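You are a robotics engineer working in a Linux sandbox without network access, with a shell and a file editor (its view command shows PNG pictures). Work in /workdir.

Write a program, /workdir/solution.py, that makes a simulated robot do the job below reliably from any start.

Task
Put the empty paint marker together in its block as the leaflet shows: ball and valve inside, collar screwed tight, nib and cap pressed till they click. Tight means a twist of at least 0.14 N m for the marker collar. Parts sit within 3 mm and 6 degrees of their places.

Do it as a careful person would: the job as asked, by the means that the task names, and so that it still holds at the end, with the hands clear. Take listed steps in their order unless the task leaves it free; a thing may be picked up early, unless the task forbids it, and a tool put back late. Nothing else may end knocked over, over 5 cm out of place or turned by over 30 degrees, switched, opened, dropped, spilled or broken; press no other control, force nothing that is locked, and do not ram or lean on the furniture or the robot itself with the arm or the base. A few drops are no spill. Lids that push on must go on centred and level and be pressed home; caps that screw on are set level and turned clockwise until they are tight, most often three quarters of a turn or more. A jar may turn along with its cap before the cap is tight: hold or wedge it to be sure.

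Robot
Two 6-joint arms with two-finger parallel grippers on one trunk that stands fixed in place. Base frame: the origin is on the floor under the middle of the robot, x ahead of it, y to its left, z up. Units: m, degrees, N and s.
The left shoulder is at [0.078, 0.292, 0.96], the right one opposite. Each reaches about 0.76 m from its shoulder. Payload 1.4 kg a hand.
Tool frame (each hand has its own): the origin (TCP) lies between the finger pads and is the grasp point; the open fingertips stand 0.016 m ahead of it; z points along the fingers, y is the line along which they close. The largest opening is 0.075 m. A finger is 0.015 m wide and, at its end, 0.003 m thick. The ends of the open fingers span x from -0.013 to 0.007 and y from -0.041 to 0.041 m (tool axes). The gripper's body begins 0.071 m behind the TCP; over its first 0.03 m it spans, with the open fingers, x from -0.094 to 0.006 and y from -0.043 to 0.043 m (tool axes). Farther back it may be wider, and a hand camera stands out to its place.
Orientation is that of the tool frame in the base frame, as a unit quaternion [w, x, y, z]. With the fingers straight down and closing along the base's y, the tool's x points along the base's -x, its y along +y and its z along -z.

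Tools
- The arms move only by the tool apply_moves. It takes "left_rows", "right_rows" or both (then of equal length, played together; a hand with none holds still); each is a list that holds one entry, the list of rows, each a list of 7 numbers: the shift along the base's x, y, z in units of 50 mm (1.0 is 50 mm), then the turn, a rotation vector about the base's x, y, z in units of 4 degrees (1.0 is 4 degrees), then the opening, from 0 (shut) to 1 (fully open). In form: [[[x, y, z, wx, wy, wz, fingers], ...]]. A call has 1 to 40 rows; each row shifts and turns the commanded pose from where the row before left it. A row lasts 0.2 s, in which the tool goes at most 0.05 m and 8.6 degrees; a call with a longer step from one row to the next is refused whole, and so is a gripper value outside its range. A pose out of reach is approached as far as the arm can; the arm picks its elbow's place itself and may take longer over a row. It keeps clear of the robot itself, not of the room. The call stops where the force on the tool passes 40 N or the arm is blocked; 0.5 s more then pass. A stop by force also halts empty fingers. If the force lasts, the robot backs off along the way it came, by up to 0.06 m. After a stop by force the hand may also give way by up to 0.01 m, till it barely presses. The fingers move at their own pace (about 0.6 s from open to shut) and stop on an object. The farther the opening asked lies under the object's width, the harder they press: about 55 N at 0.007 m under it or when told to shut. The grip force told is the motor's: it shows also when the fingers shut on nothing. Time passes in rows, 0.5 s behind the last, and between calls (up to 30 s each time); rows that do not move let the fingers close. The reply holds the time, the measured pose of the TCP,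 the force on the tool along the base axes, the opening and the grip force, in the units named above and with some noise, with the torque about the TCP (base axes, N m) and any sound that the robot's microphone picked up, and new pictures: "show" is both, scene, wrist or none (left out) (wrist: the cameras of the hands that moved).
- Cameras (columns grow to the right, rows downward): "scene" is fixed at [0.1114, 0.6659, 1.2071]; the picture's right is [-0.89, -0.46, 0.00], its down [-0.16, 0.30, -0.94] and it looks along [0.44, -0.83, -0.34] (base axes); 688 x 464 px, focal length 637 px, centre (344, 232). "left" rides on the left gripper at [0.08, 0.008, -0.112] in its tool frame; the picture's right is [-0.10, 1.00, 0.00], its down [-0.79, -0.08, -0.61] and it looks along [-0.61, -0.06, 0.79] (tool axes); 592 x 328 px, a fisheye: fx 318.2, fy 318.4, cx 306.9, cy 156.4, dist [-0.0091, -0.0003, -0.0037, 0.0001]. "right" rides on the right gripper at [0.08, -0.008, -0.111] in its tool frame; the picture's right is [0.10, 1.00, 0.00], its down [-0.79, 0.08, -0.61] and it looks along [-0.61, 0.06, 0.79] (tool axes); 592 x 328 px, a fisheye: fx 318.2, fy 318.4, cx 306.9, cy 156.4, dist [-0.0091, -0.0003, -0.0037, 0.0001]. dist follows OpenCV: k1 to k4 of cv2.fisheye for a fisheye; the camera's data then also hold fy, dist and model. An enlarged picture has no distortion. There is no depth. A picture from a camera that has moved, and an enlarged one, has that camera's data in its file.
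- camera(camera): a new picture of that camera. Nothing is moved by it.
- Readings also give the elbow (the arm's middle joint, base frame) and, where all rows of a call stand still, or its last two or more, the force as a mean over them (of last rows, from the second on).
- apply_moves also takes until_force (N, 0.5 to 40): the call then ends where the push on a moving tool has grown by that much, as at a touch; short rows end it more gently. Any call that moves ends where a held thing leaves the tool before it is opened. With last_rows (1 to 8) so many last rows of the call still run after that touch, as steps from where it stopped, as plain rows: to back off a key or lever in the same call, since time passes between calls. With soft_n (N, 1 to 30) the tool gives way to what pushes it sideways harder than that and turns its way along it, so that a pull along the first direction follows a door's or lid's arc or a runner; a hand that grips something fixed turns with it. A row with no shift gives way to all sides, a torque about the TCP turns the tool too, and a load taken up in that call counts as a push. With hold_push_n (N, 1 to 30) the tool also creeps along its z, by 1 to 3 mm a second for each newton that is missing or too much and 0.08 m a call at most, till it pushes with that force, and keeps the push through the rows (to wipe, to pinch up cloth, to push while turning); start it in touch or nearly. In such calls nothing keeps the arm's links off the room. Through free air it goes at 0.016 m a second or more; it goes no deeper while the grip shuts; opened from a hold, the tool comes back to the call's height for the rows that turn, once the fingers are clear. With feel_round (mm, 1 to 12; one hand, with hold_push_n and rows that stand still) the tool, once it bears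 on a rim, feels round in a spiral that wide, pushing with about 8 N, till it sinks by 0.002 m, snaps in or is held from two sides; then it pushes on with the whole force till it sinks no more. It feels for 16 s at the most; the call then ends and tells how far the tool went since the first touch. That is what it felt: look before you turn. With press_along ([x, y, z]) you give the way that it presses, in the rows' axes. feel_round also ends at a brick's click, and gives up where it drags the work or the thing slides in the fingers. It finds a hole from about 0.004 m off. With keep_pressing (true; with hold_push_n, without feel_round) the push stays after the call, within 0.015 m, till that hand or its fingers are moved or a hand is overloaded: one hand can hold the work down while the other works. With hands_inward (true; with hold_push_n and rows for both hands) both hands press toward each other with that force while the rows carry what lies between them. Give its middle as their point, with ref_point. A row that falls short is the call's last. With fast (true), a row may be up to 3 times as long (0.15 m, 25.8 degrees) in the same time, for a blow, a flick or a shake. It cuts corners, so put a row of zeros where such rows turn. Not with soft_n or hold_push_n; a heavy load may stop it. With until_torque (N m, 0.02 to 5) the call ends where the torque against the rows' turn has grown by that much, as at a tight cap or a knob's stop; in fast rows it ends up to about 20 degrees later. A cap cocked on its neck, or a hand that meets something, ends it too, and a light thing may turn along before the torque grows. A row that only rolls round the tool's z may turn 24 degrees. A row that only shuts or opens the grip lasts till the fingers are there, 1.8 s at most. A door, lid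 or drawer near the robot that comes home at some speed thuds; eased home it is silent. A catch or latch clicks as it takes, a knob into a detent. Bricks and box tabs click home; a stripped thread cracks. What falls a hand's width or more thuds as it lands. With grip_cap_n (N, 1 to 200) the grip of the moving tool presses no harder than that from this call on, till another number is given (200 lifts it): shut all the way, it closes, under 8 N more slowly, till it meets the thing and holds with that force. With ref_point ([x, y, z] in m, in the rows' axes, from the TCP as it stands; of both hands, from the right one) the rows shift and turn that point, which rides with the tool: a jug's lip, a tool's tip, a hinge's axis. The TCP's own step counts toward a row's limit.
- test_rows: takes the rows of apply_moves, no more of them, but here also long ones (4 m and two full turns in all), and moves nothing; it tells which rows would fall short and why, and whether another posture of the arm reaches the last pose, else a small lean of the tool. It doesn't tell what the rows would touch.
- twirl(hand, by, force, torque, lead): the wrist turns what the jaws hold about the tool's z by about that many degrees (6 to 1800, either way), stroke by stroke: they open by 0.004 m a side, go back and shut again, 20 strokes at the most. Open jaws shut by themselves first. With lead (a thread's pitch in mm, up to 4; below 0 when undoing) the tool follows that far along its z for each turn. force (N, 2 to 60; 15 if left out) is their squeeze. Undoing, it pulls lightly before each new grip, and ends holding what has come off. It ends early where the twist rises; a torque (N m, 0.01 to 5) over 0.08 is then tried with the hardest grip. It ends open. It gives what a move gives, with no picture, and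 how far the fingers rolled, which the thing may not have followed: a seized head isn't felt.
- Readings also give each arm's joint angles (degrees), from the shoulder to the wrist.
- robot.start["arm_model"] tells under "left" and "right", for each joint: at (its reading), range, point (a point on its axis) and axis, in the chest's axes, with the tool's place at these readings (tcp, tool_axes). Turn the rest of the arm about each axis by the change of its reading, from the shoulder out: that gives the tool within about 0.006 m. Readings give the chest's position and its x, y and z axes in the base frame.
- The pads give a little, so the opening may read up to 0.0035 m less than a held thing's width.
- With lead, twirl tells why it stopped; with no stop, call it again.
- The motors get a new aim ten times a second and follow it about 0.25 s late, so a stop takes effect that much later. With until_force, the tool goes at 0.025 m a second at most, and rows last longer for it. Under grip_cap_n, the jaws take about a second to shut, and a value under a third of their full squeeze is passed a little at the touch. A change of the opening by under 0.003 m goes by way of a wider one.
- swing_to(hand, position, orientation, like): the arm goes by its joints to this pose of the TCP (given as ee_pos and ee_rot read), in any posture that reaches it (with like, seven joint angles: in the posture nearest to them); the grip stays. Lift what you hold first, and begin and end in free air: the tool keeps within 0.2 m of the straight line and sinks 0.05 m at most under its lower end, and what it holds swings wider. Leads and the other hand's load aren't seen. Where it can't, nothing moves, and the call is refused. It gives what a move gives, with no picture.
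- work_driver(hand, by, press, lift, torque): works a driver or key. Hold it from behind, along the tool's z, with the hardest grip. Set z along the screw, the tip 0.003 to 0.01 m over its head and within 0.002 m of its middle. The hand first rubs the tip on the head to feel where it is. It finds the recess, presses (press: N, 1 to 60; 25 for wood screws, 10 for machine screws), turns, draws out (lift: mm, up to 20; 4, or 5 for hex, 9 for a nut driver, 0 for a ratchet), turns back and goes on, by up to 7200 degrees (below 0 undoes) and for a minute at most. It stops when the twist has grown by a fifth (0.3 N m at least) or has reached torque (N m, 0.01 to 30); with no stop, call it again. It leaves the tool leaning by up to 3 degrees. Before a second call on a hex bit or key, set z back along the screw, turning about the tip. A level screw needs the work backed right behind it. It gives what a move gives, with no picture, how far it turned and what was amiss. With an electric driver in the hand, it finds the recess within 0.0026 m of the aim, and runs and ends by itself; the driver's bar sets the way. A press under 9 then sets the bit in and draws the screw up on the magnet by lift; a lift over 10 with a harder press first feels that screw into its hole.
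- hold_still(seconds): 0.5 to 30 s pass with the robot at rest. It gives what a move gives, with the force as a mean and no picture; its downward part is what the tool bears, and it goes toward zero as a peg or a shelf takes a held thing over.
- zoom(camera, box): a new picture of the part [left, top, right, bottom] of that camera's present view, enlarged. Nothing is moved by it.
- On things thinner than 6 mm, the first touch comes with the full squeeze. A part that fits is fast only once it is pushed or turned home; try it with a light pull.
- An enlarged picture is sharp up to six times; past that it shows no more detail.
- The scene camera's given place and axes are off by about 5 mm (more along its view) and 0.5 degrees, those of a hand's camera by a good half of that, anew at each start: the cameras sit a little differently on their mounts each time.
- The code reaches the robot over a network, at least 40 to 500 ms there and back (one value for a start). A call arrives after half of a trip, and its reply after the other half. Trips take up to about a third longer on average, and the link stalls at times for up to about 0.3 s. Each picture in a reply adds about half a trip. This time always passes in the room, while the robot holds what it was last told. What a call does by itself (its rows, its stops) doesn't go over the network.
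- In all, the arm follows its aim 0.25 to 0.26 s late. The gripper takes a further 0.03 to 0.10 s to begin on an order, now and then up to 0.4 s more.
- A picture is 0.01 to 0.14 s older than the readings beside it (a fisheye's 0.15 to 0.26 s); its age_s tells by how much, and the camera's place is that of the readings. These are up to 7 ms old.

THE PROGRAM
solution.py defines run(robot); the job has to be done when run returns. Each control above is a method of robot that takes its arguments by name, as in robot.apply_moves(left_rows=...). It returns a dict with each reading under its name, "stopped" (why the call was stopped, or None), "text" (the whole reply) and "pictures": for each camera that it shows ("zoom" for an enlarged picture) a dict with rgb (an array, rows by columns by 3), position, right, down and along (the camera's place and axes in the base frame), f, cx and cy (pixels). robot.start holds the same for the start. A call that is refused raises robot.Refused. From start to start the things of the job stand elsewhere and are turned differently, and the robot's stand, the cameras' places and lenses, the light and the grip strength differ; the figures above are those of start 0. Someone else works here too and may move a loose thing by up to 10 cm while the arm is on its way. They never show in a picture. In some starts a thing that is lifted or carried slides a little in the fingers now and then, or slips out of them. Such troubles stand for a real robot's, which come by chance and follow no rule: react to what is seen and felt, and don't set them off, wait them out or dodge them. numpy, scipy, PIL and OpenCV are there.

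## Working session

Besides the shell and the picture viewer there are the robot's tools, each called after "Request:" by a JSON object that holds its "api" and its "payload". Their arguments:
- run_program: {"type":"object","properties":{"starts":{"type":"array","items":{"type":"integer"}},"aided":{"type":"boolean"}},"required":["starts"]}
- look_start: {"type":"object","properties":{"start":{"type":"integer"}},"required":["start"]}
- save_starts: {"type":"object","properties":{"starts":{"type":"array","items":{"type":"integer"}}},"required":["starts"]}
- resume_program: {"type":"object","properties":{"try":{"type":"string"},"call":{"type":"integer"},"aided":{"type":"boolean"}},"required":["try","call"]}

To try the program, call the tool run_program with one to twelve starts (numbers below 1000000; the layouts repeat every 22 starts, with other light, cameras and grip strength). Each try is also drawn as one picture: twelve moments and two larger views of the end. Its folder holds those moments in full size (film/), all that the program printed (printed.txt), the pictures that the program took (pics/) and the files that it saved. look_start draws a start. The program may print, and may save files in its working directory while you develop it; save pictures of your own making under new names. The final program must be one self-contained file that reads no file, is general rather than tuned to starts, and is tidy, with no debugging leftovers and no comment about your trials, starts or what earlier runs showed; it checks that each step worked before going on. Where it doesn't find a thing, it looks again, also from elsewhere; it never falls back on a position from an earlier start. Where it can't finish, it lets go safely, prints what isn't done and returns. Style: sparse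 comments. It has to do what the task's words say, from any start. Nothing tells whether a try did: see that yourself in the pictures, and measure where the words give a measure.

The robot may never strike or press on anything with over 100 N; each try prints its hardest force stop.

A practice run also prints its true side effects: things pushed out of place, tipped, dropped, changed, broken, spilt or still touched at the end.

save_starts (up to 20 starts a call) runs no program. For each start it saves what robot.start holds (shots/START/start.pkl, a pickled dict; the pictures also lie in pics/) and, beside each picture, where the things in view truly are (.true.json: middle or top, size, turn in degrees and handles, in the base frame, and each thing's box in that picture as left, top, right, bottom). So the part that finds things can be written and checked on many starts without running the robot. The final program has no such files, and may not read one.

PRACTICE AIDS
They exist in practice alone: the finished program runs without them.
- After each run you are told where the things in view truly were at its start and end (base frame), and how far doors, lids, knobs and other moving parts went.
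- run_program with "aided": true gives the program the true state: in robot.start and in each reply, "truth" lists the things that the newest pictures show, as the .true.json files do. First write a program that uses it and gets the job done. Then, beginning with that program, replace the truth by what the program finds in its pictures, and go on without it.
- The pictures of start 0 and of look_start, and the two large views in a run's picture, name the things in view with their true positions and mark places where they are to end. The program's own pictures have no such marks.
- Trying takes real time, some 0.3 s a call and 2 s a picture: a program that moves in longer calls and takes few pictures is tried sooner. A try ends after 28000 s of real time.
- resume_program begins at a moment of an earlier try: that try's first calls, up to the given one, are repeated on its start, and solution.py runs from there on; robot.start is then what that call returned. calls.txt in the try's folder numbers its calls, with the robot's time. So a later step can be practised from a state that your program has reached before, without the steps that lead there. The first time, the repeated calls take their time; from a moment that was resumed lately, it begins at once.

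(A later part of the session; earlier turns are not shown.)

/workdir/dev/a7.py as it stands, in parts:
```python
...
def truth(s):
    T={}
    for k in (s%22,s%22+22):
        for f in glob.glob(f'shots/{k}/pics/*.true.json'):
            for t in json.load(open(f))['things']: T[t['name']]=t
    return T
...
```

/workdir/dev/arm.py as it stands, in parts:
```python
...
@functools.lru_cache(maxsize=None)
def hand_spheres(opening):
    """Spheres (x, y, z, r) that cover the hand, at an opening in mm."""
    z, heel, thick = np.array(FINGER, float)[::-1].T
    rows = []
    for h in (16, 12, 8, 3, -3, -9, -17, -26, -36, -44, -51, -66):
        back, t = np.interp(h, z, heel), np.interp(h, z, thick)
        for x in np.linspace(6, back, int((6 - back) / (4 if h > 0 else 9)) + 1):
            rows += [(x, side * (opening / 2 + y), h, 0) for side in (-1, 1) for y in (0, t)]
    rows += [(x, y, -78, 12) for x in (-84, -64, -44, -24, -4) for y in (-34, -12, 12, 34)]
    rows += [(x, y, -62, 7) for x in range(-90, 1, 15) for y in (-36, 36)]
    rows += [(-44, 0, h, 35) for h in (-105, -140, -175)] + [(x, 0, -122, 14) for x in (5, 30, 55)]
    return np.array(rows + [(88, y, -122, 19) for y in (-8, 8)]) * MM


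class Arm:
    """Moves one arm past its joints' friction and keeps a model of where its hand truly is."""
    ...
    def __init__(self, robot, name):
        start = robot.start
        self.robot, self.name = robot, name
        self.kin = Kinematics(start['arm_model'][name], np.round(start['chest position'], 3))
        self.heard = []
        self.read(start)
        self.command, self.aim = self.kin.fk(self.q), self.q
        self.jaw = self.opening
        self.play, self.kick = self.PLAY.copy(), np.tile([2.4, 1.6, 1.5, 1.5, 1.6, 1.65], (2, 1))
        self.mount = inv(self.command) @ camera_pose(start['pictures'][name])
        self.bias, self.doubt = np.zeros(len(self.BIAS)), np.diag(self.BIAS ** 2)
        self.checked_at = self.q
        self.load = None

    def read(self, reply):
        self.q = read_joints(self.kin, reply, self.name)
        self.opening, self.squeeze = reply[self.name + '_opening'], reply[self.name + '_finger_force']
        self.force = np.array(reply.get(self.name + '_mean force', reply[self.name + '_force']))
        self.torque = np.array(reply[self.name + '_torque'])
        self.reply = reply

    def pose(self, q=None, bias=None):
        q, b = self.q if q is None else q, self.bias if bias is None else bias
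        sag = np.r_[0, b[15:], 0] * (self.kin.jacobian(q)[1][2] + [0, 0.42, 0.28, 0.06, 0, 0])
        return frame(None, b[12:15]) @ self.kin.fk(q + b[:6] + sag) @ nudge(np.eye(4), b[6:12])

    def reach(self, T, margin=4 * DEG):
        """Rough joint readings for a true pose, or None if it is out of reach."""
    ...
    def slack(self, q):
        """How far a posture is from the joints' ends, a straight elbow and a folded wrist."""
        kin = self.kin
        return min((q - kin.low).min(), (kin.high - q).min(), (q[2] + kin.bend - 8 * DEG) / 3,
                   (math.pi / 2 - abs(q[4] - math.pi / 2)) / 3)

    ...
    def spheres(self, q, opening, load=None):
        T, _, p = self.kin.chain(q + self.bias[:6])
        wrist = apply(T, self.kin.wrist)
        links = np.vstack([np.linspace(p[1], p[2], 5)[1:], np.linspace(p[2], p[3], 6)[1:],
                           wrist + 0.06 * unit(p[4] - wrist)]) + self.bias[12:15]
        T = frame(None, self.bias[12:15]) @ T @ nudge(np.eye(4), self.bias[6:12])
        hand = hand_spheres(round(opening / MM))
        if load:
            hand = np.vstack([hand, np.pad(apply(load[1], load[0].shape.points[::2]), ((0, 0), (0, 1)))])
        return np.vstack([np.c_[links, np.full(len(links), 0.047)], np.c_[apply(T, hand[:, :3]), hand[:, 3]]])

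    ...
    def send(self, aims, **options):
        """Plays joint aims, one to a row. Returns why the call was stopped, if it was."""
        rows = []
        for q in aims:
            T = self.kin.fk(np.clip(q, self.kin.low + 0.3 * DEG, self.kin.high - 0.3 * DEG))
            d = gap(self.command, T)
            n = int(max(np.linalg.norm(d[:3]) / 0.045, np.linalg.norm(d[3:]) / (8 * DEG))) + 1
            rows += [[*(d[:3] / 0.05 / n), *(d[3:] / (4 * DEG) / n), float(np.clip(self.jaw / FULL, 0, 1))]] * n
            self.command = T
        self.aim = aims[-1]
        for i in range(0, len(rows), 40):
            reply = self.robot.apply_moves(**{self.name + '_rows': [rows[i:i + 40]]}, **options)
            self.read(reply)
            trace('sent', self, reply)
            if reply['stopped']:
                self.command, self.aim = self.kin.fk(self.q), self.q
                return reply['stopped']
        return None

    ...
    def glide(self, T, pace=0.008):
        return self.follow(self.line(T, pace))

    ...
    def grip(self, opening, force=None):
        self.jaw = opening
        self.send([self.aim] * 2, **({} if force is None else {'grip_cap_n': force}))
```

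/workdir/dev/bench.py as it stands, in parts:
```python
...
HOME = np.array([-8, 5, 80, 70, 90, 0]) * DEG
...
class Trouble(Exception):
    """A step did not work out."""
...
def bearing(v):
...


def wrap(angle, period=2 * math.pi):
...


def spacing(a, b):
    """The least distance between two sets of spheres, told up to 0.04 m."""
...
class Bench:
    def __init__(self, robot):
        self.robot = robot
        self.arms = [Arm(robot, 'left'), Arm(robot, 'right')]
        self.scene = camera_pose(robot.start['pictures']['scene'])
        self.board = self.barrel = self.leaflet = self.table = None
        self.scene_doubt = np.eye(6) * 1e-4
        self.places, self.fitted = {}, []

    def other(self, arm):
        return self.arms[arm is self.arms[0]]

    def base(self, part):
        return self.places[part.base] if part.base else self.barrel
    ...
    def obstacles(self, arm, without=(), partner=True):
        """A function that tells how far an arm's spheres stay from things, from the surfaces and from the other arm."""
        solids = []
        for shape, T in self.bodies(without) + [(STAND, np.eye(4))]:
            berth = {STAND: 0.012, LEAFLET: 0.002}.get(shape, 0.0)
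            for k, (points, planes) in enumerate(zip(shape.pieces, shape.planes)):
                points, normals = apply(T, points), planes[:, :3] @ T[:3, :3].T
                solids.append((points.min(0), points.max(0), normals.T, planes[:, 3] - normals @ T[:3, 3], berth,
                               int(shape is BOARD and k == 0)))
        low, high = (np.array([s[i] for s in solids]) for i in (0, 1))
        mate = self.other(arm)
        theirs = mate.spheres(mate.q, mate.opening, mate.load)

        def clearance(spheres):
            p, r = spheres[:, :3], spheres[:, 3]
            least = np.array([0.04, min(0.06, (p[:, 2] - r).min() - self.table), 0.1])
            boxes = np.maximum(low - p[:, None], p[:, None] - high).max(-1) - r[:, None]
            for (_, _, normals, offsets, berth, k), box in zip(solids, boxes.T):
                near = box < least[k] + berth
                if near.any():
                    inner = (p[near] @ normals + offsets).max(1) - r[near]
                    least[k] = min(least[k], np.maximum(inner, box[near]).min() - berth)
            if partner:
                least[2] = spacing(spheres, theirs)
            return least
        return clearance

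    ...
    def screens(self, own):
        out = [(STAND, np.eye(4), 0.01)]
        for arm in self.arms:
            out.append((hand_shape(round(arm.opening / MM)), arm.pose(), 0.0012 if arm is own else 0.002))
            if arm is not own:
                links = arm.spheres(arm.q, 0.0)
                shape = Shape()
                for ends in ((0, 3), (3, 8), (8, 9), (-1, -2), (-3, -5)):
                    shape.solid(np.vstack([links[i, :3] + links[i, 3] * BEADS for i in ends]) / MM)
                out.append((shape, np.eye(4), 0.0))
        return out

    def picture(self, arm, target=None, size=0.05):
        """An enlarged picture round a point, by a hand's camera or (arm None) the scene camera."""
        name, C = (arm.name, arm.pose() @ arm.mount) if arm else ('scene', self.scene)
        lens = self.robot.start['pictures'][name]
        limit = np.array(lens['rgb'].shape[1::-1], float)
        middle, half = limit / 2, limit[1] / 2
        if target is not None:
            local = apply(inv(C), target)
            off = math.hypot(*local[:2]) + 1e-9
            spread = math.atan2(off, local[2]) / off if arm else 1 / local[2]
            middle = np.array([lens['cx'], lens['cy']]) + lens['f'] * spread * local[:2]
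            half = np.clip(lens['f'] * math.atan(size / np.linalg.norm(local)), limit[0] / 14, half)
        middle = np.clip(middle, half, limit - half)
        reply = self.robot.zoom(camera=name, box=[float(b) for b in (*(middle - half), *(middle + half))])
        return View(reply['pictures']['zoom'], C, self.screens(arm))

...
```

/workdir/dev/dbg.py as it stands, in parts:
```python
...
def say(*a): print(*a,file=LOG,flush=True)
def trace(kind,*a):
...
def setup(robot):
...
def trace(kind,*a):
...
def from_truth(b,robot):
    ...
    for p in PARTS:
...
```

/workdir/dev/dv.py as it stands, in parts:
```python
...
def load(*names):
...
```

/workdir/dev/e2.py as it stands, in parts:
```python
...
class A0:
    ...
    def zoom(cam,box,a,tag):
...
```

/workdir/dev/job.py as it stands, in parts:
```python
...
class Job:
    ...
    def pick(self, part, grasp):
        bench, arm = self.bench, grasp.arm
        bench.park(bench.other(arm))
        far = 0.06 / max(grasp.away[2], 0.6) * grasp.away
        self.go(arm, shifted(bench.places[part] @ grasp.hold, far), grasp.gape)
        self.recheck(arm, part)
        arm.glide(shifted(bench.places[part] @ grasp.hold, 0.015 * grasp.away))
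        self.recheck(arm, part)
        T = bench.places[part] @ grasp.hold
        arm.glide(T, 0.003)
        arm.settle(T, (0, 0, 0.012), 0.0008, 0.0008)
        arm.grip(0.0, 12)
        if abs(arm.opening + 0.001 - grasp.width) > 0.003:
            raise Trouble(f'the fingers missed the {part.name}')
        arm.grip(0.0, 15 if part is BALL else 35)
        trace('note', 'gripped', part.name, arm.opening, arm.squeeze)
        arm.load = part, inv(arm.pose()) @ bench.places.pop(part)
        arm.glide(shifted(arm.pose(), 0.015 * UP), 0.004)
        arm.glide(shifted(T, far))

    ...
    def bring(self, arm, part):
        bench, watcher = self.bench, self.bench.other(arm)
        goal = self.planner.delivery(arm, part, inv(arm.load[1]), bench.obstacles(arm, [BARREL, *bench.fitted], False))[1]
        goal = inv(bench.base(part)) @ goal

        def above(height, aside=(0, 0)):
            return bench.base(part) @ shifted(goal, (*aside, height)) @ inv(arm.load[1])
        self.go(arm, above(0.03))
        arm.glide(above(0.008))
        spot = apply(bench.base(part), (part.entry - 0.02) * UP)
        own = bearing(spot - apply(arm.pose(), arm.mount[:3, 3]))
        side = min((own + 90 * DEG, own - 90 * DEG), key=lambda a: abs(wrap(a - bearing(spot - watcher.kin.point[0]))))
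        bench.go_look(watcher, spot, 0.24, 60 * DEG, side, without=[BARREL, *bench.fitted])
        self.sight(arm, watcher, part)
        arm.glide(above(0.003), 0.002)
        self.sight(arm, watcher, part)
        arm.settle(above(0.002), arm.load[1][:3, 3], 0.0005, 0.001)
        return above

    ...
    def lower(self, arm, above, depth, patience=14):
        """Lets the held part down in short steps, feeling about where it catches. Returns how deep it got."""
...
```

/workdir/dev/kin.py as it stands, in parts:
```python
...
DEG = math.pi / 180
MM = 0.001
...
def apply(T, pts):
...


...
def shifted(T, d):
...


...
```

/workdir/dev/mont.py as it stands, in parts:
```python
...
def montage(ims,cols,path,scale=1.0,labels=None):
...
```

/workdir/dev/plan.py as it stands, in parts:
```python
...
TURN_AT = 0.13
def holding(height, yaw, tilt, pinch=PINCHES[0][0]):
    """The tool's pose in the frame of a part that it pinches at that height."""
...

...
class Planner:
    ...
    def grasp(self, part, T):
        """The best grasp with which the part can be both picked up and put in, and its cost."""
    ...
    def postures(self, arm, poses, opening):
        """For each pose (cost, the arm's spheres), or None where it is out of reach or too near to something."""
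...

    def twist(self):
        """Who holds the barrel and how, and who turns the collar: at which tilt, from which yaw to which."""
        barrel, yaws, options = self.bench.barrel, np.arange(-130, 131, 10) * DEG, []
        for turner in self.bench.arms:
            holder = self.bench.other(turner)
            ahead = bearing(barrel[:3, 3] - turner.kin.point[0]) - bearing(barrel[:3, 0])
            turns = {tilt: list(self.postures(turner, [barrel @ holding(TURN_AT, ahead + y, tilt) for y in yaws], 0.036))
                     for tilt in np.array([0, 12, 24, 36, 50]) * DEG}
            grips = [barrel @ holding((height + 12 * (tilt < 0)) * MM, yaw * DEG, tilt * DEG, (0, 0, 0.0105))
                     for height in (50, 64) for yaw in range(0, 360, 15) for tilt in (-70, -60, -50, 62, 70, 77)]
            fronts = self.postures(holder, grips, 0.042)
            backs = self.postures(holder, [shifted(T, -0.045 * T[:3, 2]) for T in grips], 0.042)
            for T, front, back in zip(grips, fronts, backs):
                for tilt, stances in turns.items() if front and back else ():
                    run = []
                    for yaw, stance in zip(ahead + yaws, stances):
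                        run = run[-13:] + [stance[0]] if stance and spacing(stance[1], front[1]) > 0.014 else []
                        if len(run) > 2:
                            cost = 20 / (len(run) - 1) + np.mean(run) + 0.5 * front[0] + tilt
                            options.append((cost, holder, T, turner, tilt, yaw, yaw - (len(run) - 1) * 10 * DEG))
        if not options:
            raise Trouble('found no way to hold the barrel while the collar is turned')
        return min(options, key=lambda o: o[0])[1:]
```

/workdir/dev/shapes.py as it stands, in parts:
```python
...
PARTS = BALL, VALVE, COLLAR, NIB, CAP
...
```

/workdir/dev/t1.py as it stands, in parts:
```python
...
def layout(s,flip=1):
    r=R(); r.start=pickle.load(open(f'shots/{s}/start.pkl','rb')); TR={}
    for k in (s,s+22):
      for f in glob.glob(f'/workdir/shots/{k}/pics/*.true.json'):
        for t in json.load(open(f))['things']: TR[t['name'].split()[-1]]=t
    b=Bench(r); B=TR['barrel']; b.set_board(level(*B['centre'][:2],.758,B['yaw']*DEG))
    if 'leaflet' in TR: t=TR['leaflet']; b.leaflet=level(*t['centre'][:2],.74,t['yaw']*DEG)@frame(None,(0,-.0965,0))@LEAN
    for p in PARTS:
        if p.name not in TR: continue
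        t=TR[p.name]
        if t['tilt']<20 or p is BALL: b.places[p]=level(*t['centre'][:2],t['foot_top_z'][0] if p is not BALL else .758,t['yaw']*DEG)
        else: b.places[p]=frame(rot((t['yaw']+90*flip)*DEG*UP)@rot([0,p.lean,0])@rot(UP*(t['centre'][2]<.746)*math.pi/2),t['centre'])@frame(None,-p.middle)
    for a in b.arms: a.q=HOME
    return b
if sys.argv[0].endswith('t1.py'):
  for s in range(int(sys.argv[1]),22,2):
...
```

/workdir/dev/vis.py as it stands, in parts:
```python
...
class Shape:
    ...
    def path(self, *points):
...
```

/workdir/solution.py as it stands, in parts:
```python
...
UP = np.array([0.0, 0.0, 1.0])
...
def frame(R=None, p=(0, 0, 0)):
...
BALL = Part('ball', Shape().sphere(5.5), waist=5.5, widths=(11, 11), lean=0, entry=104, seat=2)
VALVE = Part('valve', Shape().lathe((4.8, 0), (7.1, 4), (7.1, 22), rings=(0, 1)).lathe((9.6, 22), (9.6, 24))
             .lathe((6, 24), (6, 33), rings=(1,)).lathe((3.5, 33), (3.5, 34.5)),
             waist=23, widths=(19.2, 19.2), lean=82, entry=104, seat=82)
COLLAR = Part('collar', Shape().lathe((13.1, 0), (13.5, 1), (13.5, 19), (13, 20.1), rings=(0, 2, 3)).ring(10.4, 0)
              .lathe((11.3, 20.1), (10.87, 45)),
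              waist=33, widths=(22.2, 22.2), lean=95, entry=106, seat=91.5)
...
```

```bash
cd /workdir && python - <<'E'
import re
s=open('dev/arm.py').read()
s=s.replace('''def hand_spheres(opening):
    """Spheres (x, y, z, r) that cover the hand, at an opening in mm."""''','''def hand_spheres(opening, eye):
    """Spheres (x, y, z, r) that cover the hand; its opening and its camera's y are in mm."""''')
s=s.replace('''    rows += [(-44, 0, h, 35) for h in (-105, -140, -175)] + [(x, 0, -122, 14) for x in (5, 30, 55)]
    return np.array(rows + [(88, y, -122, 19) for y in (-8, 8)]) * MM''','''    rows += [(-44, 0, h, 33) for h in (-105, -130, -155, -180)] + [(-82, y, -100, 16) for y in (-8, 8)]
    return np.array(rows + [(x, eye * x / 80, -122, 10) for x in range(-5, 70, 14)] + [(87, eye, -122, 17)]) * MM''')
s=s.replace("hand = hand_spheres(round(opening / MM))","hand = hand_spheres(round(opening / MM), 8 if self.name == 'left' else -8)")
open('dev/arm.py','w').write(s)
s=open('dev/bench.py').read()
s=s.replace("(-1, -2), (-3, -5))","(-1, -1), (-2, -7))")
open('dev/bench.py','w').write(s)
E
cat > dev/t2.py <<'E'
exec(open('dev/t1.py').read())
def S(T,o): h=hand_spheres(o,8); return np.c_[apply(T,h[:,:3]),h[:,3]]
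for ht,hh in ((77,56),(85,70),(-50,62),(-60,62),(-70,62),(-70,76),(-50,48),(-60,48),(-40,48)):
    H=S(holding(hh*MM,0,ht*DEG,(0,0,.0105)),26); print('holder',ht,hh,'lowest',((H[:,2]-H[:,3]).min()*1000).round())
    for wt in (-30,-15,0,15,30,45,60):
        print('   ',wt,[round(spacing(S(holding(.13,(y+180*(ht<0)+180*(wt<0))*DEG,wt*DEG),34),H)*1000) for y in range(0,181,20)])
E
python dev/t2.py
```

```text
holder 77 56 lowest -16.0
    -30 [-12, -26, -11, -8, 0, 10, 15, 15, 19, 24]
    -15 [-10, -13, -8, -5, 3, 10, 14, 15, 19, 23]
    0 [24, 19, 15, 9, 9, 4, 3, 2, 3, 1]
    15 [22, 16, 7, 9, 7, 8, 1, 8, 3, 10]
    30 [11, 9, 5, 8, 6, 9, 13, 10, 14, 20]
    45 [-24, 2, 3, 3, 0, 9, 14, 16, 19, 25]
    60 [-34, -11, -11, -9, -2, 10, 15, 16, 20, 25]
holder 85 70 lowest -22.0
    -30 [-15, -19, -8, -3, 6, 15, 14, 16, 19, 24]
    -15 [-7, -10, -5, -4, 8, 15, 16, 16, 19, 23]
    0 [23, 18, 15, 16, 15, 11, 4, 4, 2, 5]
    15 [24, 19, 15, 15, 14, 15, 9, 14, 10, 18]
    30 [19, 14, 6, 6, 13, 15, 14, 16, 19, 24]
    45 [-15, 4, 5, 3, 6, 15, 14, 16, 20, 25]
    60 [-38, -8, -9, -11, 5, 15, 15, 15, 19, 24]
holder -50 62 lowest 27.0
    -30 [-18, -18, -15, -9, 5, 19, 29, 32, 34, 38]
    -15 [-22, -22, -15, -25, -15, 0, 14, 27, 34, 33]
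    0 [21, 21, 16, 5, -7, -16, -16, -22, -17, -24]
    15 [-2, -2, -5, -18, -19, -15, -13, -18, -11, -11]
    30 [-20, -20, -16, -21, -17, -13, -13, -11, -11, -7]
    45 [-26, -22, -16, -20, -16, -12, -10, -2, 8, 13]
    60 [-33, -20, -12, -20, -10, -3, 8, 21, 31, 37]
holder -60 62 lowest 9.0
    -30 [-25, -19, -16, -5, 14, 29, 37, 40, 40, 40]
    -15 [-24, -22, -21, -5, 8, 19, 31, 40, 40, 40]
    0 [28, 27, 36, 23, 14, 11, 6, -7, -18, -13]
    15 [17, 17, 14, 7, 8, 12, 7, -6, -10, -5]
    30 [3, 1, -8, -5, 8, 13, 10, 3, 9, 16]
    45 [-13, -14, -18, -5, 10, 16, 18, 22, 34, 40]
    60 [-32, -22, -18, -2, 12, 22, 32, 38, 40, 40]
holder -70 62 lowest -8.0
    -30 [-31, -19, -7, 16, 33, 40, 40, 40, 40, 40]
    -15 [-19, -15, -6, 18, 33, 40, 40, 40, 40, 40]
    0 [40, 40, 40, 40, 37, 36, 28, 9, -15, -8]
    15 [19, 21, 39, 32, 33, 37, 30, 15, 8, 14]
    30 [8, 12, 18, 21, 33, 38, 36, 30, 35, 40]
    45 [-2, 6, 0, 16, 33, 40, 40, 40, 40, 40]
    60 [-9, -5, -5, 16, 35, 40, 40, 40, 40, 40]
holder -70 76 lowest 6.0
    -30 [-41, -25, -2, 16, 32, 31, 31, 33, 35, 37]
    -15 [-17, -16, -6, 16, 30, 32, 32, 34, 35, 38]
    0 [27, 27, 33, 33, 33, 33, 25, 7, -18, -11]
    15 [8, 10, 32, 29, 30, 32, 27, 10, -4, 4]
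    30 [-2, 4, 14, 18, 31, 31, 31, 23, 25, 33]
    45 [-11, 1, 1, 16, 31, 32, 31, 32, 34, 36]
    60 [-20, -14, -2, 16, 31, 33, 31, 32, 34, 36]
holder -50 48 lowest 13.0
    -30 [-23, -24, -16, -14, -1, 12, 26, 38, 40, 40]
    -15 [-20, -20, -14, -18, -16, -3, 11, 24, 34, 40]
    0 [24, 24, 18, 6, -6, -14, -16, -23, -10, -11]
    15 [2, 2, -1, -13, -16, -13, -13, -13, -10, -7]
    30 [-19, -19, -16, -17, -14, -11, -11, -13, -3, 1]
    45 [-19, -19, -14, -22, -13, -8, -6, 4, 15, 20]
    60 [-42, -14, -10, -14, -10, -1, 11, 22, 32, 38]
holder -60 48 lowest -5.0
    -30 [-20, -21, -21, -1, 12, 26, 40, 40, 40, 40]
    -15 [-14, -15, -19, -2, 10, 17, 29, 40, 40, 40]
    0 [40, 40, 37, 23, 14, 14, 8, -6, -11, -8]
    15 [30, 28, 18, 10, 10, 14, 10, -1, -3, 1]
    30 [7, 6, -2, -1, 10, 15, 15, 12, 18, 23]
    45 [-15, -16, -22, -2, 11, 19, 22, 29, 39, 40]
    60 [-20, -20, -21, -2, 14, 24, 33, 40, 40, 40]
holder -40 48 lowest 33.0
    -30 [-13, -26, -6, -5, 1, 12, 17, 23, 28, 32]
    -15 [-17, -14, -17, -16, -14, -8, -1, 6, 11, 16]
    0 [-3, 0, -2, -6, -12, -14, -15, -15, -14, -16]
    15 [-19, -14, -18, -19, -16, -13, -13, -11, -10, -9]
    30 [-16, -13, -15, -15, -12, -9, -12, -12, -13, -7]
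    45 [-41, -6, -9, -10, -12, -13, -11, -13, -9, -3]
    60 [-36, -4, -7, -11, -13, -10, -3, 3, 9, 14]
```

```bash
cd /workdir && python - <<'E'
s=open('dev/plan.py').read()
i=s.index('    def twist(self):')
s=s[:i]+'''    def twist(self):
        """Who holds the barrel and how, and who turns the collar: at which tilt, from which yaw to which."""
        barrel, yaws, options = self.bench.barrel, np.arange(-200, 201, 10) * DEG, []
        for turner in self.bench.arms:
            holder = self.bench.other(turner)
            ahead = bearing(barrel[:3, 3] - turner.kin.point[0]) - bearing(barrel[:3, 0])
            turns = {tilt: list(self.postures(turner, [barrel @ holding(TURN_AT, ahead + y, tilt) for y in yaws], 0.036))
                     for tilt in np.array([-30, -15, 0, 15, 30, 45, 57]) * DEG}
            grips = [holding((height + 12 * (tilt < 0)) * MM, yaw * DEG, tilt * DEG, (0, 0, 0.0105))
                     for height in (50, 62) for yaw in range(0, 360, 12) for tilt in (-70, -62, -54, 70, 77)]
            fronts = self.postures(holder, [barrel @ T for T in grips], 0.034)
            backs = self.postures(holder, [barrel @ shifted(T, -0.04 * T[:3, 2]) for T in grips], 0.042)
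            for T, front, back in zip(grips, fronts, backs):
                for tilt, stances in turns.items() if front and back else ():
                    run = []
                    for yaw, stance in zip(ahead + yaws, stances):
                        room = spacing(stance[1], front[1]) if stance else 0
                        run = run[-11:] + [stance[0] + (0.02 / room) ** 2] if room > 0.009 else []
                        for n in range(3, len(run) + 1):
                            cost = 12 / (n - 1) + sum(run[-n:]) / n + 0.5 * front[0] + abs(tilt)
                            options.append((cost, holder, T, turner, tilt, yaw, yaw - (n - 1) * 10 * DEG))
        if not options:
            raise Trouble('found no way to hold the barrel while the collar is turned')
        trace('note', 'twist cost', min(o[0] for o in options))
        return min(options, key=lambda o: o[0])[1:]
'''
open('dev/plan.py','w').write(s)
s=open('dev/t1.py').read()
s=s.replace("B=TR['barrel']","B=TR['board']")
s=s.replace("    for a in b.arms: a.q=HOME\n","    for a in b.arms: a.q=HOME\n    b.TR=TR\n")
s=s[:s.index("if sys.argv[0]")]
open('dev/t1.py','w').write(s)
E
cat > dev/t3.py <<'E'
exec(open('dev/t1.py').read())
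dv.trace=lambda *a:print(round(a[2],1),end=' ')
for s in range(int(sys.argv[1]),22,2):
    b=layout(s); P=Planner(b)
    for p in PARTS[:3]: b.places.pop(p,None)
    t=time.time()
    try: h,T,w,tilt,y0,y1=P.twist()
    except Trouble as e: print(s,e); continue
    T=b.barrel@T; H=h.spheres(h.reach(T),.026)
    room=[round(1000*spacing(w.spheres(w.reach(b.barrel@holding(TURN_AT,y,tilt),0),.034),H)) for y in np.linspace(y0,y1,4)]
    print(s,b.barrel[:2,3],'hold',h.name,round(math.atan2(-T[2,0],-T[2,2])/DEG),round(bearing(T[:3,2])/DEG),'slack',round(h.slack(h.reach(T))/DEG),'turn',round(tilt/DEG),round(wrap(y0+bearing(b.barrel[:3,0]))/DEG),round((y0-y1)/DEG),room,f'{time.time()-t:.0f}s')
E
(OMP_NUM_THREADS=1 python dev/t3.py 0 > /tmp/o0 2>&1 & OMP_NUM_THREADS=1 python dev/t3.py 1 >/tmp/o1 2>&1; wait; cat /tmp/o0 /tmp/o1)
```

```text
5.2 0 [0.56 0.04] hold left -54 -90 slack 11 turn 57 84 50 [30, 27, 23, 13] 1s
5.0 2 [ 0.56 -0.01] hold right -54 90 slack 6 turn 57 -32 60 [14, 26, 37, 40] 1s
11.1 4 [0.56 0.09] hold right 70 90 slack 11 turn 57 -73 20 [10, 12, 14, 15] 1s
3.4 6 [0.44 0.07] hold right -62 111 slack 9 turn 45 -1 110 [20, 28, 34, 28] 3s
3.8 8 [0.44 0.07] hold left -54 -93 slack 12 turn 57 114 80 [36, 40, 34, 18] 3s
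3.7 10 [ 0.42 -0.09] hold left -54 21 slack 12 turn 0 81 100 [12, 18, 13, 14] 2s
3.7 12 [ 0.42 -0.09] hold left -54 21 slack 12 turn 0 81 100 [12, 18, 13, 14] 2s
4.8 14 [0.51 0.07] hold right -54 99 slack 5 turn 57 -27 70 [17, 31, 39, 38] 1s
3.5 16 [ 0.51 -0.01] hold right -62 102 slack 9 turn 57 5 110 [22, 28, 33, 31] 1s
3.8 18 [0.44 0.07] hold left -54 -93 slack 12 turn 57 114 80 [36, 40, 34, 18] 2s
4.8 20 [0.51 0.07] hold right -54 99 slack 5 turn 57 -27 70 [17, 31, 39, 38] 1s
3.5 1 [0.51 0.04] hold right -62 102 slack 10 turn 45 10 110 [17, 19, 33, 32] 2s
3.3 3 [0.44 0.07] hold right -62 111 slack 9 turn 45 -1 110 [20, 28, 34, 29] 3s
3.7 5 [ 0.42 -0.09] hold left -54 21 slack 12 turn 0 81 100 [12, 18, 13, 14] 3s
Traceback (most recent call last):
  File "/workdir/dev/t3.py", line 4, in <module>
    b=layout(s); P=Planner(b)
  File "<string>", line 10, in layout
KeyError: 'board'
```

```bash
cd /workdir && rm -f dev/m1.png; python - <<'E'
import sys;sys.path.insert(0,'dev')
from mont import montage
import cv2
ims=[cv2.resize(cv2.imread(f'shots/{s}/pics/000_scene.png')[...,::-1],None,fx=.46,fy=.46,interpolation=cv2.INTER_AREA) for s in range(22)]
montage(ims,5,'dev/m1.png',1,[str(i) for i in range(22)])
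E
```

```text
(no output)
```

View /workdir/dev/m1.png

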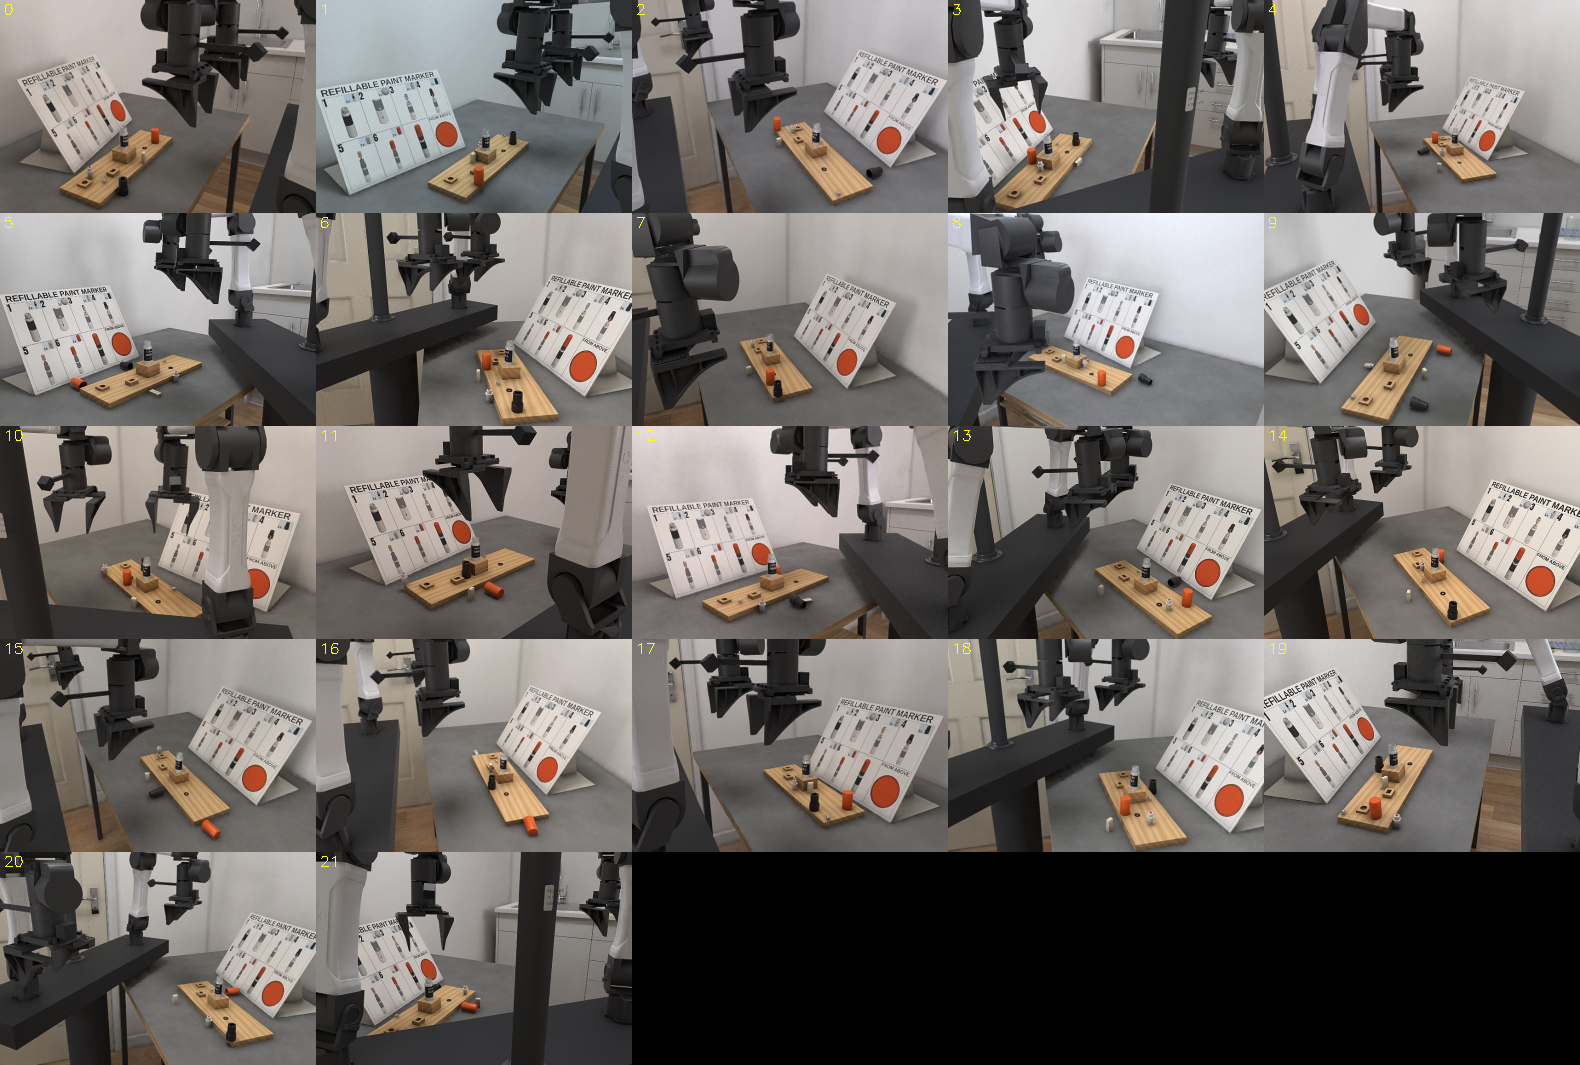

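```bash
cd /workdir && python - <<'E'
import json,glob
for s in range(22):
    TR={}
    for k in (s,s+22):
      for f in glob.glob(f'/workdir/shots/{k}/pics/*.true.json'):
        for t in json.load(open(f))['things']: TR[t['name'].split()[-1]]=t
    print(s,{'board','barrel','leaflet','ball','valve','collar','nib','cap'}-set(TR),end='; ')
print(); print(open('shots/7/pics/000_scene.true.json').read()[:1500]) if glob.glob('shots/7/pics/000_scene.true.json') else print(glob.glob('shots/7/pics/*'))
E
```

```text
0 {'leaflet'}; 1 {'leaflet'}; 2 {'leaflet'}; 3 set(); 4 {'leaflet', 'ball'}; 5 set(); 6 set(); 7 {'board', 'leaflet', 'ball', 'barrel'}; 8 set(); 9 set(); 10 set(); 11 {'leaflet'}; 12 set(); 13 set(); 14 {'leaflet'}; 15 {'leaflet', 'ball'}; 16 set(); 17 {'leaflet'}; 18 set(); 19 {'leaflet'}; 20 set(); 21 set(); 
{"time_s": 0.0, "things": [{"name": "marker valve", "centre": [0.53, 0.067, 0.775], "size": [0.019, 0.019, 0.034], "yaw": 54.0, "tilt": 0, "foot_top_z": [0.758, 0.792], "box": [257, 275, 268, 294]}, {"name": "marker collar", "centre": [0.515, -0.253, 0.78], "size": [0.027, 0.027, 0.045], "yaw": -168.0, "tilt": 0, "foot_top_z": [0.758, 0.803], "box": [307, 363, 327, 401]}, {"name": "felt nib", "centre": [0.471, -0.091, 0.757], "size": [0.015, 0.01, 0.034], "yaw": -169.0, "tilt": 0, "foot_top_z": [0.74, 0.774], "box": [248, 332, 260, 355]}, {"name": "jumbo marker cap", "centre": [0.514, -0.189, 0.782], "size": [0.028, 0.028, 0.048], "yaw": 21.0, "tilt": 0, "foot_top_z": [0.758, 0.806], "box": [291, 337, 311, 376]}]}
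```

```bash
cd /workdir && python - <<'E'
s=open('dev/arm.py').read()
s=s.replace("""            self.read(reply)
            trace('sent'""","""            self.read(reply)
            self.mate.read(reply)
            trace('sent'""")
s=s.replace("        self.load = None\n","        self.load = self.mate = None\n")
open('dev/arm.py','w').write(s)
s=open('dev/bench.py').read()
s=s.replace("""        self.arms = [Arm(robot, 'left'), Arm(robot, 'right')]
""","""        self.lenses = robot.start['pictures']
        self.arms = left, right = Arm(robot, 'left'), Arm(robot, 'right')
        left.mate, right.mate = right, left
""")
s=s.replace("""    def other(self, arm):
        return self.arms[arm is self.arms[0]]

""","").replace("self.other(arm)","arm.mate").replace("self.robot.start['pictures'][name]","self.lenses[name]")
open('dev/bench.py','w').write(s)
s=open('dev/plan.py').read().replace("self.bench.other(turner)","turner.mate"); open('dev/plan.py','w').write(s)
s=open('dev/job.py').read().replace("self.bench.other(arm)","arm.mate").replace("bench.other(arm)","arm.mate"); open('dev/job.py','w').write(s)
E
cat >> dev/dbg.py <<'E'
class Counter:
    def __init__(s,r,n=0): s.r=r; s.n=n; s.start=r.start; s.Refused=r.Refused
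    def __getattr__(s,k):
        def f(**kw):
            s.n+=1; out=getattr(s.r,k)(**kw); s.last=out
            if 'truth' in out: s.truth={t['name'].split()[-1]:t for t in out['truth']}
            return out
        return f
def _named(robot): return dict(robot=robot,**{k:v for k,v in globals().items() if isinstance(v,(Part,Shape,type)) and k[0].isupper() and getattr(v,'__module__',__name__)==__name__})
def checkpoint(name,robot,obj):
    ids={id(v):k for k,v in _named(robot).items()}
    class P(pickle.Pickler):
        def persistent_id(s,o): return ids.get(id(o))
    with open(f'ck_{name}.pkl','wb') as f: P(f).dump((robot.n,obj))
    say('CHECKPOINT',name,robot.n)
def restore(path,robot):
    names=_named(robot)
    class U(pickle.Unpickler):
        def persistent_load(s,k): return names[k]
    n,obj=U(open(path,'rb')).load()
    if robot: robot.n=n
    return obj
def true(robot,*names):
    robot.zoom(camera='scene',box=[0,0,688,464])
    return {n:[robot.truth[n][k] for k in ('centre','yaw','tilt')] for n in names if n in robot.truth}
E
cat > dev/e8.py <<'E'
def run(robot):
    robot=Counter(robot)
    b=setup(robot); from_truth(b,robot); J=Job(robot,b)
    import os; say('can read',os.path.exists('/workdir/dev/dbg.py'),os.getcwd())
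    checkpoint('setup',robot,J)
    for part in PARTS[:3]:
        t=time.process_time(); cost,g=J.planner.grasp(part,b.places[part]); say('##',part.name,cost,time.process_time()-t,g.arm.name,g.hold[:3].ravel(),g.gape,g.away)
        J.pick(part,g); a=g.arm; w=a.mate
        above=J.bring(a,part)
        if part is not BALL: J.lower(a,above,.012 if part is VALVE else .018)
        b.fitted.append(part); b.places[part]=b.barrel@frame(None,part.seat*UP) if part is not COLLAR else a.pose()@a.load[1]
        if part is COLLAR: checkpoint('collar_held',robot,J)
        a.grip(g.width+.012); a.load=None
        a.glide(shifted(a.pose(),.04*UP))
    say(true(robot,'collar','barrel','valve','nib','cap'))
    checkpoint('collar',robot,J)
E
cat dev/{kin,vis,shapes,find,arm,bench,plan,job,dbg,e8}.py > solution.py
```

```text
(no output)
```

Request:
{"api": "run_program", "payload": {"starts": [1,10], "aided": true}}

```text
start 1: the program ran to its end; ended at 277 s after 169 calls; force stops 0; side effects: none; picture: runs/016_start1/film.png
truly, at the start (base frame, m): mixing ball middle [0.541, -0.152, 0.763], turned -167.0 degrees; marker valve middle [0.554, -0.002, 0.775], turned -96.0 degrees; marker collar middle [0.489, -0.114, 0.78], turned 100.0 degrees; felt nib middle [0.529, 0.082, 0.775], turned -86.0 degrees; jumbo marker cap middle [0.453, 0.168, 0.782], turned 101.0 degrees; empty marker barrel middle [0.51, 0.04, 0.81], turned -90.0 degrees; marker filling board middle [0.51, 0.04, 0.767], turned -90.0 degrees
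truly, at the end (base frame, m): marker valve middle [0.51, 0.039, 0.857], turned -146.0 degrees; marker collar middle [0.51, 0.04, 0.878], turned 126.0 degrees; felt nib middle [0.529, 0.082, 0.775], turned -86.0 degrees; jumbo marker cap middle [0.453, 0.168, 0.782], turned 101.0 degrees; empty marker barrel middle [0.51, 0.04, 0.81], turned -90.0 degrees; marker filling board middle [0.51, 0.04, 0.767], turned -90.0 degrees; paint marker leaflet middle [0.77, 0.161, 0.873], turned -102.0 degrees

start 10: the program crashed; ended at 156 s after 73 calls; force stops 0; side effects: none; picture: runs/016_start10/film.png
truly, at the start (base frame, m): mixing ball middle [0.421, -0.17, 0.763], turned 100.0 degrees; marker valve middle [0.494, 0.076, 0.775], turned 129.0 degrees; marker collar middle [0.534, -0.056, 0.78], turned 4.0 degrees; felt nib middle [0.336, -0.062, 0.757], turned -104.0 degrees; jumbo marker cap middle [0.435, -0.018, 0.782], turned 160.0 degrees; empty marker barrel middle [0.424, -0.085, 0.81], turned -135.0 degrees; marker filling board middle [0.424, -0.085, 0.767], turned -135.0 degrees; paint marker leaflet middle [0.561, -0.322, 0.873], turned -124.0 degrees
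truly, at the end (base frame, m): marker valve middle [0.508, 0.047, 0.767], turned 168.0 degrees; marker collar middle [0.534, -0.056, 0.78], turned 4.0 degrees; felt nib middle [0.336, -0.062, 0.757], turned -104.0 degrees; jumbo marker cap middle [0.435, -0.018, 0.782], turned 160.0 degrees; empty marker barrel middle [0.424, -0.085, 0.81], turned -135.0 degrees; marker filling board middle [0.424, -0.085, 0.767], turned -135.0 degrees; paint marker leaflet middle [0.561, -0.322, 0.873], turned -124.0 degrees
Traceback (most recent call last):
  File "solution.py", line 1300, in run
    J.pick(part,g); a=g.arm; w=a.mate
    ~~~~~~^^^^^^^^
  File "solution.py", line 1150, in pick
    self.recheck(arm, part)
    ~~~~~~~~~~~~^^^^^^^^^^^
  File "solution.py", line 1142, in recheck
    raise Trouble(f'the {part.name} is no longer where it was')
<run_path>.Trouble: the valve is no longer where it was
```

```bash
cd /workdir; for d in runs/016*; do echo == $d; grep -v "^fit\|^reg" $d/log.txt | cut -c1-330; done
```

```text
== runs/016_start1
board 0.8168147344297716 leaflet 0.8000373069541381
fingers True
anchor True
fingers True
anchor True
can read True /workdir/runs/016_start1
CHECKPOINT setup 36
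## ball 2.1308853973792656 2.671375929 right [ 0.83  0.3  -0.48  0.01  0.26 -0.95 -0.15  0.   -0.5   0.   -0.87  0.02] 0.027 [-0.22 -0.13  0.97]
settled 12 [-0.98 -0.49 -1.59 -4.05 -3.9   0.17]
gripped ball 0.0098 9.4
settled 12 [ 0.22 -0.11  0.33 10.67 22.47  7.8 ]
## valve 2.330276246629675 4.7122428890000005 right [ 0.71 -0.   -0.71  0.01 -0.   -1.    0.   -0.   -0.71  0.   -0.71  0.03] 0.035199999999999995 [-0.04 -0.38  0.92]
settled 0 [-0.11  0.26 -0.33  1.78  1.75  2.11]
gripped valve 0.0175 30.6
settled 9 [-0.11 -0.37 -0.11 -1.83  2.07  0.59]
lower 0 [ 1.27 -1.09 -3.13] [0. 0.] [-1.3 -0.6 -0.1]
lower 0 [-0.66 -0.07 -5.79] [0. 0.] [ 1.1  0.6 -0.1]
lower 0 [ -0.1   -0.7  -10.32] [0. 0.] [-0.7 -0.4 -1.1]
lower 0 [  0.03   0.29 -13.68] [0. 0.] [0.7 1.  0.7]
## collar 1.0940446858538695 0.5048219700000018 right [-0.21  0.97  0.15 -0.    0.79  0.26 -0.55  0.   -0.57  0.   -0.82  0.04] 0.0382 [-0.27 -0.12  0.95]
settled 2 [0.04 0.21 0.75 4.38 1.63 3.09]
gripped collar 0.021 30.4
settled 8 [ 0.14 -0.33  0.7  19.96 12.84  8.62]
lower 0 [-1.19 -0.07  1.46] [0. 0.] [ 0.4  1.  -0.1]
lower 1 [-1.03 -0.57 -1.11] [0.83 0.05] [2.3 1.4 1.5]
lower 0 [-1.01 -0.57 -3.01] [0. 0.] [3.2 1.3 0.7]
lower 0 [-0.58 -1.18 -6.89] [0. 0.] [0.1 0.6 1.4]
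lower 0 [-0.47 -0.04 -7.52] [0. 0.] [0.1 0.  2.6]
lower 1 [-2.21  0.15 -7.73] [0.33 0.03] [-2.4 -1.4  2. ]
lower 2 [-1.27  0.97 -7.45] [ 1.87 -0.08] [-3.2 -1.7  1.7]
lower 3 [ 0.16  0.08 -7.19] [ 2.76 -0.76] [1.3 0.5 0.6]
CHECKPOINT collar_held 166
{'collar': [[0.51, 0.04, 0.878], 126.0, 0], 'barrel': [[0.51, 0.04, 0.81], -90.0, 0], 'valve': [[0.51, 0.039, 0.857], -146.0, 0], 'nib': [[0.529, 0.082, 0.775], -86.0, 0], 'cap': [[0.453, 0.168, 0.782], 101.0, 0]}
CHECKPOINT collar 169
== runs/016_start10
board 0.7748816665223046 leaflet 0.3818131230144243
fingers True
anchor True
fingers True
anchor True
can read True /workdir/runs/016_start10
CHECKPOINT setup 36
## ball 2.143128042353623 5.993962023 right [-0.09  1.    0.01 -0.    0.99  0.09 -0.09  0.   -0.09  0.   -1.    0.02] 0.027 [-0.04 -0.01  1.  ]
settled 3 [-0.13  0.39 -0.52 -4.98 -4.35  3.42]
gripped ball 0.0095 21.9
settled 5 [ 0.41  0.15  0.65  5.74 -9.88  2.76]
## valve 1.0359089122288365 0.7865606960000004 left [ 0.71  0.5  -0.5   0.    0.41 -0.87 -0.29  0.   -0.57  0.   -0.82  0.03] 0.035199999999999995 [-0.28  0.11  0.95]
```

```bash
cd /workdir && rm -f dev/m1.png; tail -5 runs/016_start10/log.txt; ls runs/016_start10/*.jpg | tail -3; python dev/show.py 016_start10 520 m8 m9 m10 m11 -2 -1
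```

```text
fit 5 barrel [ 0.05 -0.06 -0.03 -0.05 -0.04 -0.  ] [0.73 0.85] [122. 204.]
fit 6 held [ 0.05 -0.11  0.53  0.    0.    0.  ] [0.97 0.  ] [11.  0.]
settled 5 [ 0.41  0.15  0.65  5.74 -9.88  2.76]
## valve 1.0359089122288365 0.7865606960000004 left [ 0.71  0.5  -0.5   0.    0.41 -0.87 -0.29  0.   -0.57  0.   -0.82  0.03] 0.035199999999999995 [-0.28  0.11  0.95]
fit 7 recheck [ 1.58 -3.01  0.    0.04 -0.06  0.71] [0.18] [228.]
runs/016_start10/f005_barrel.jpg
runs/016_start10/f006_held.jpg
runs/016_start10/f007_recheck.jpg
```

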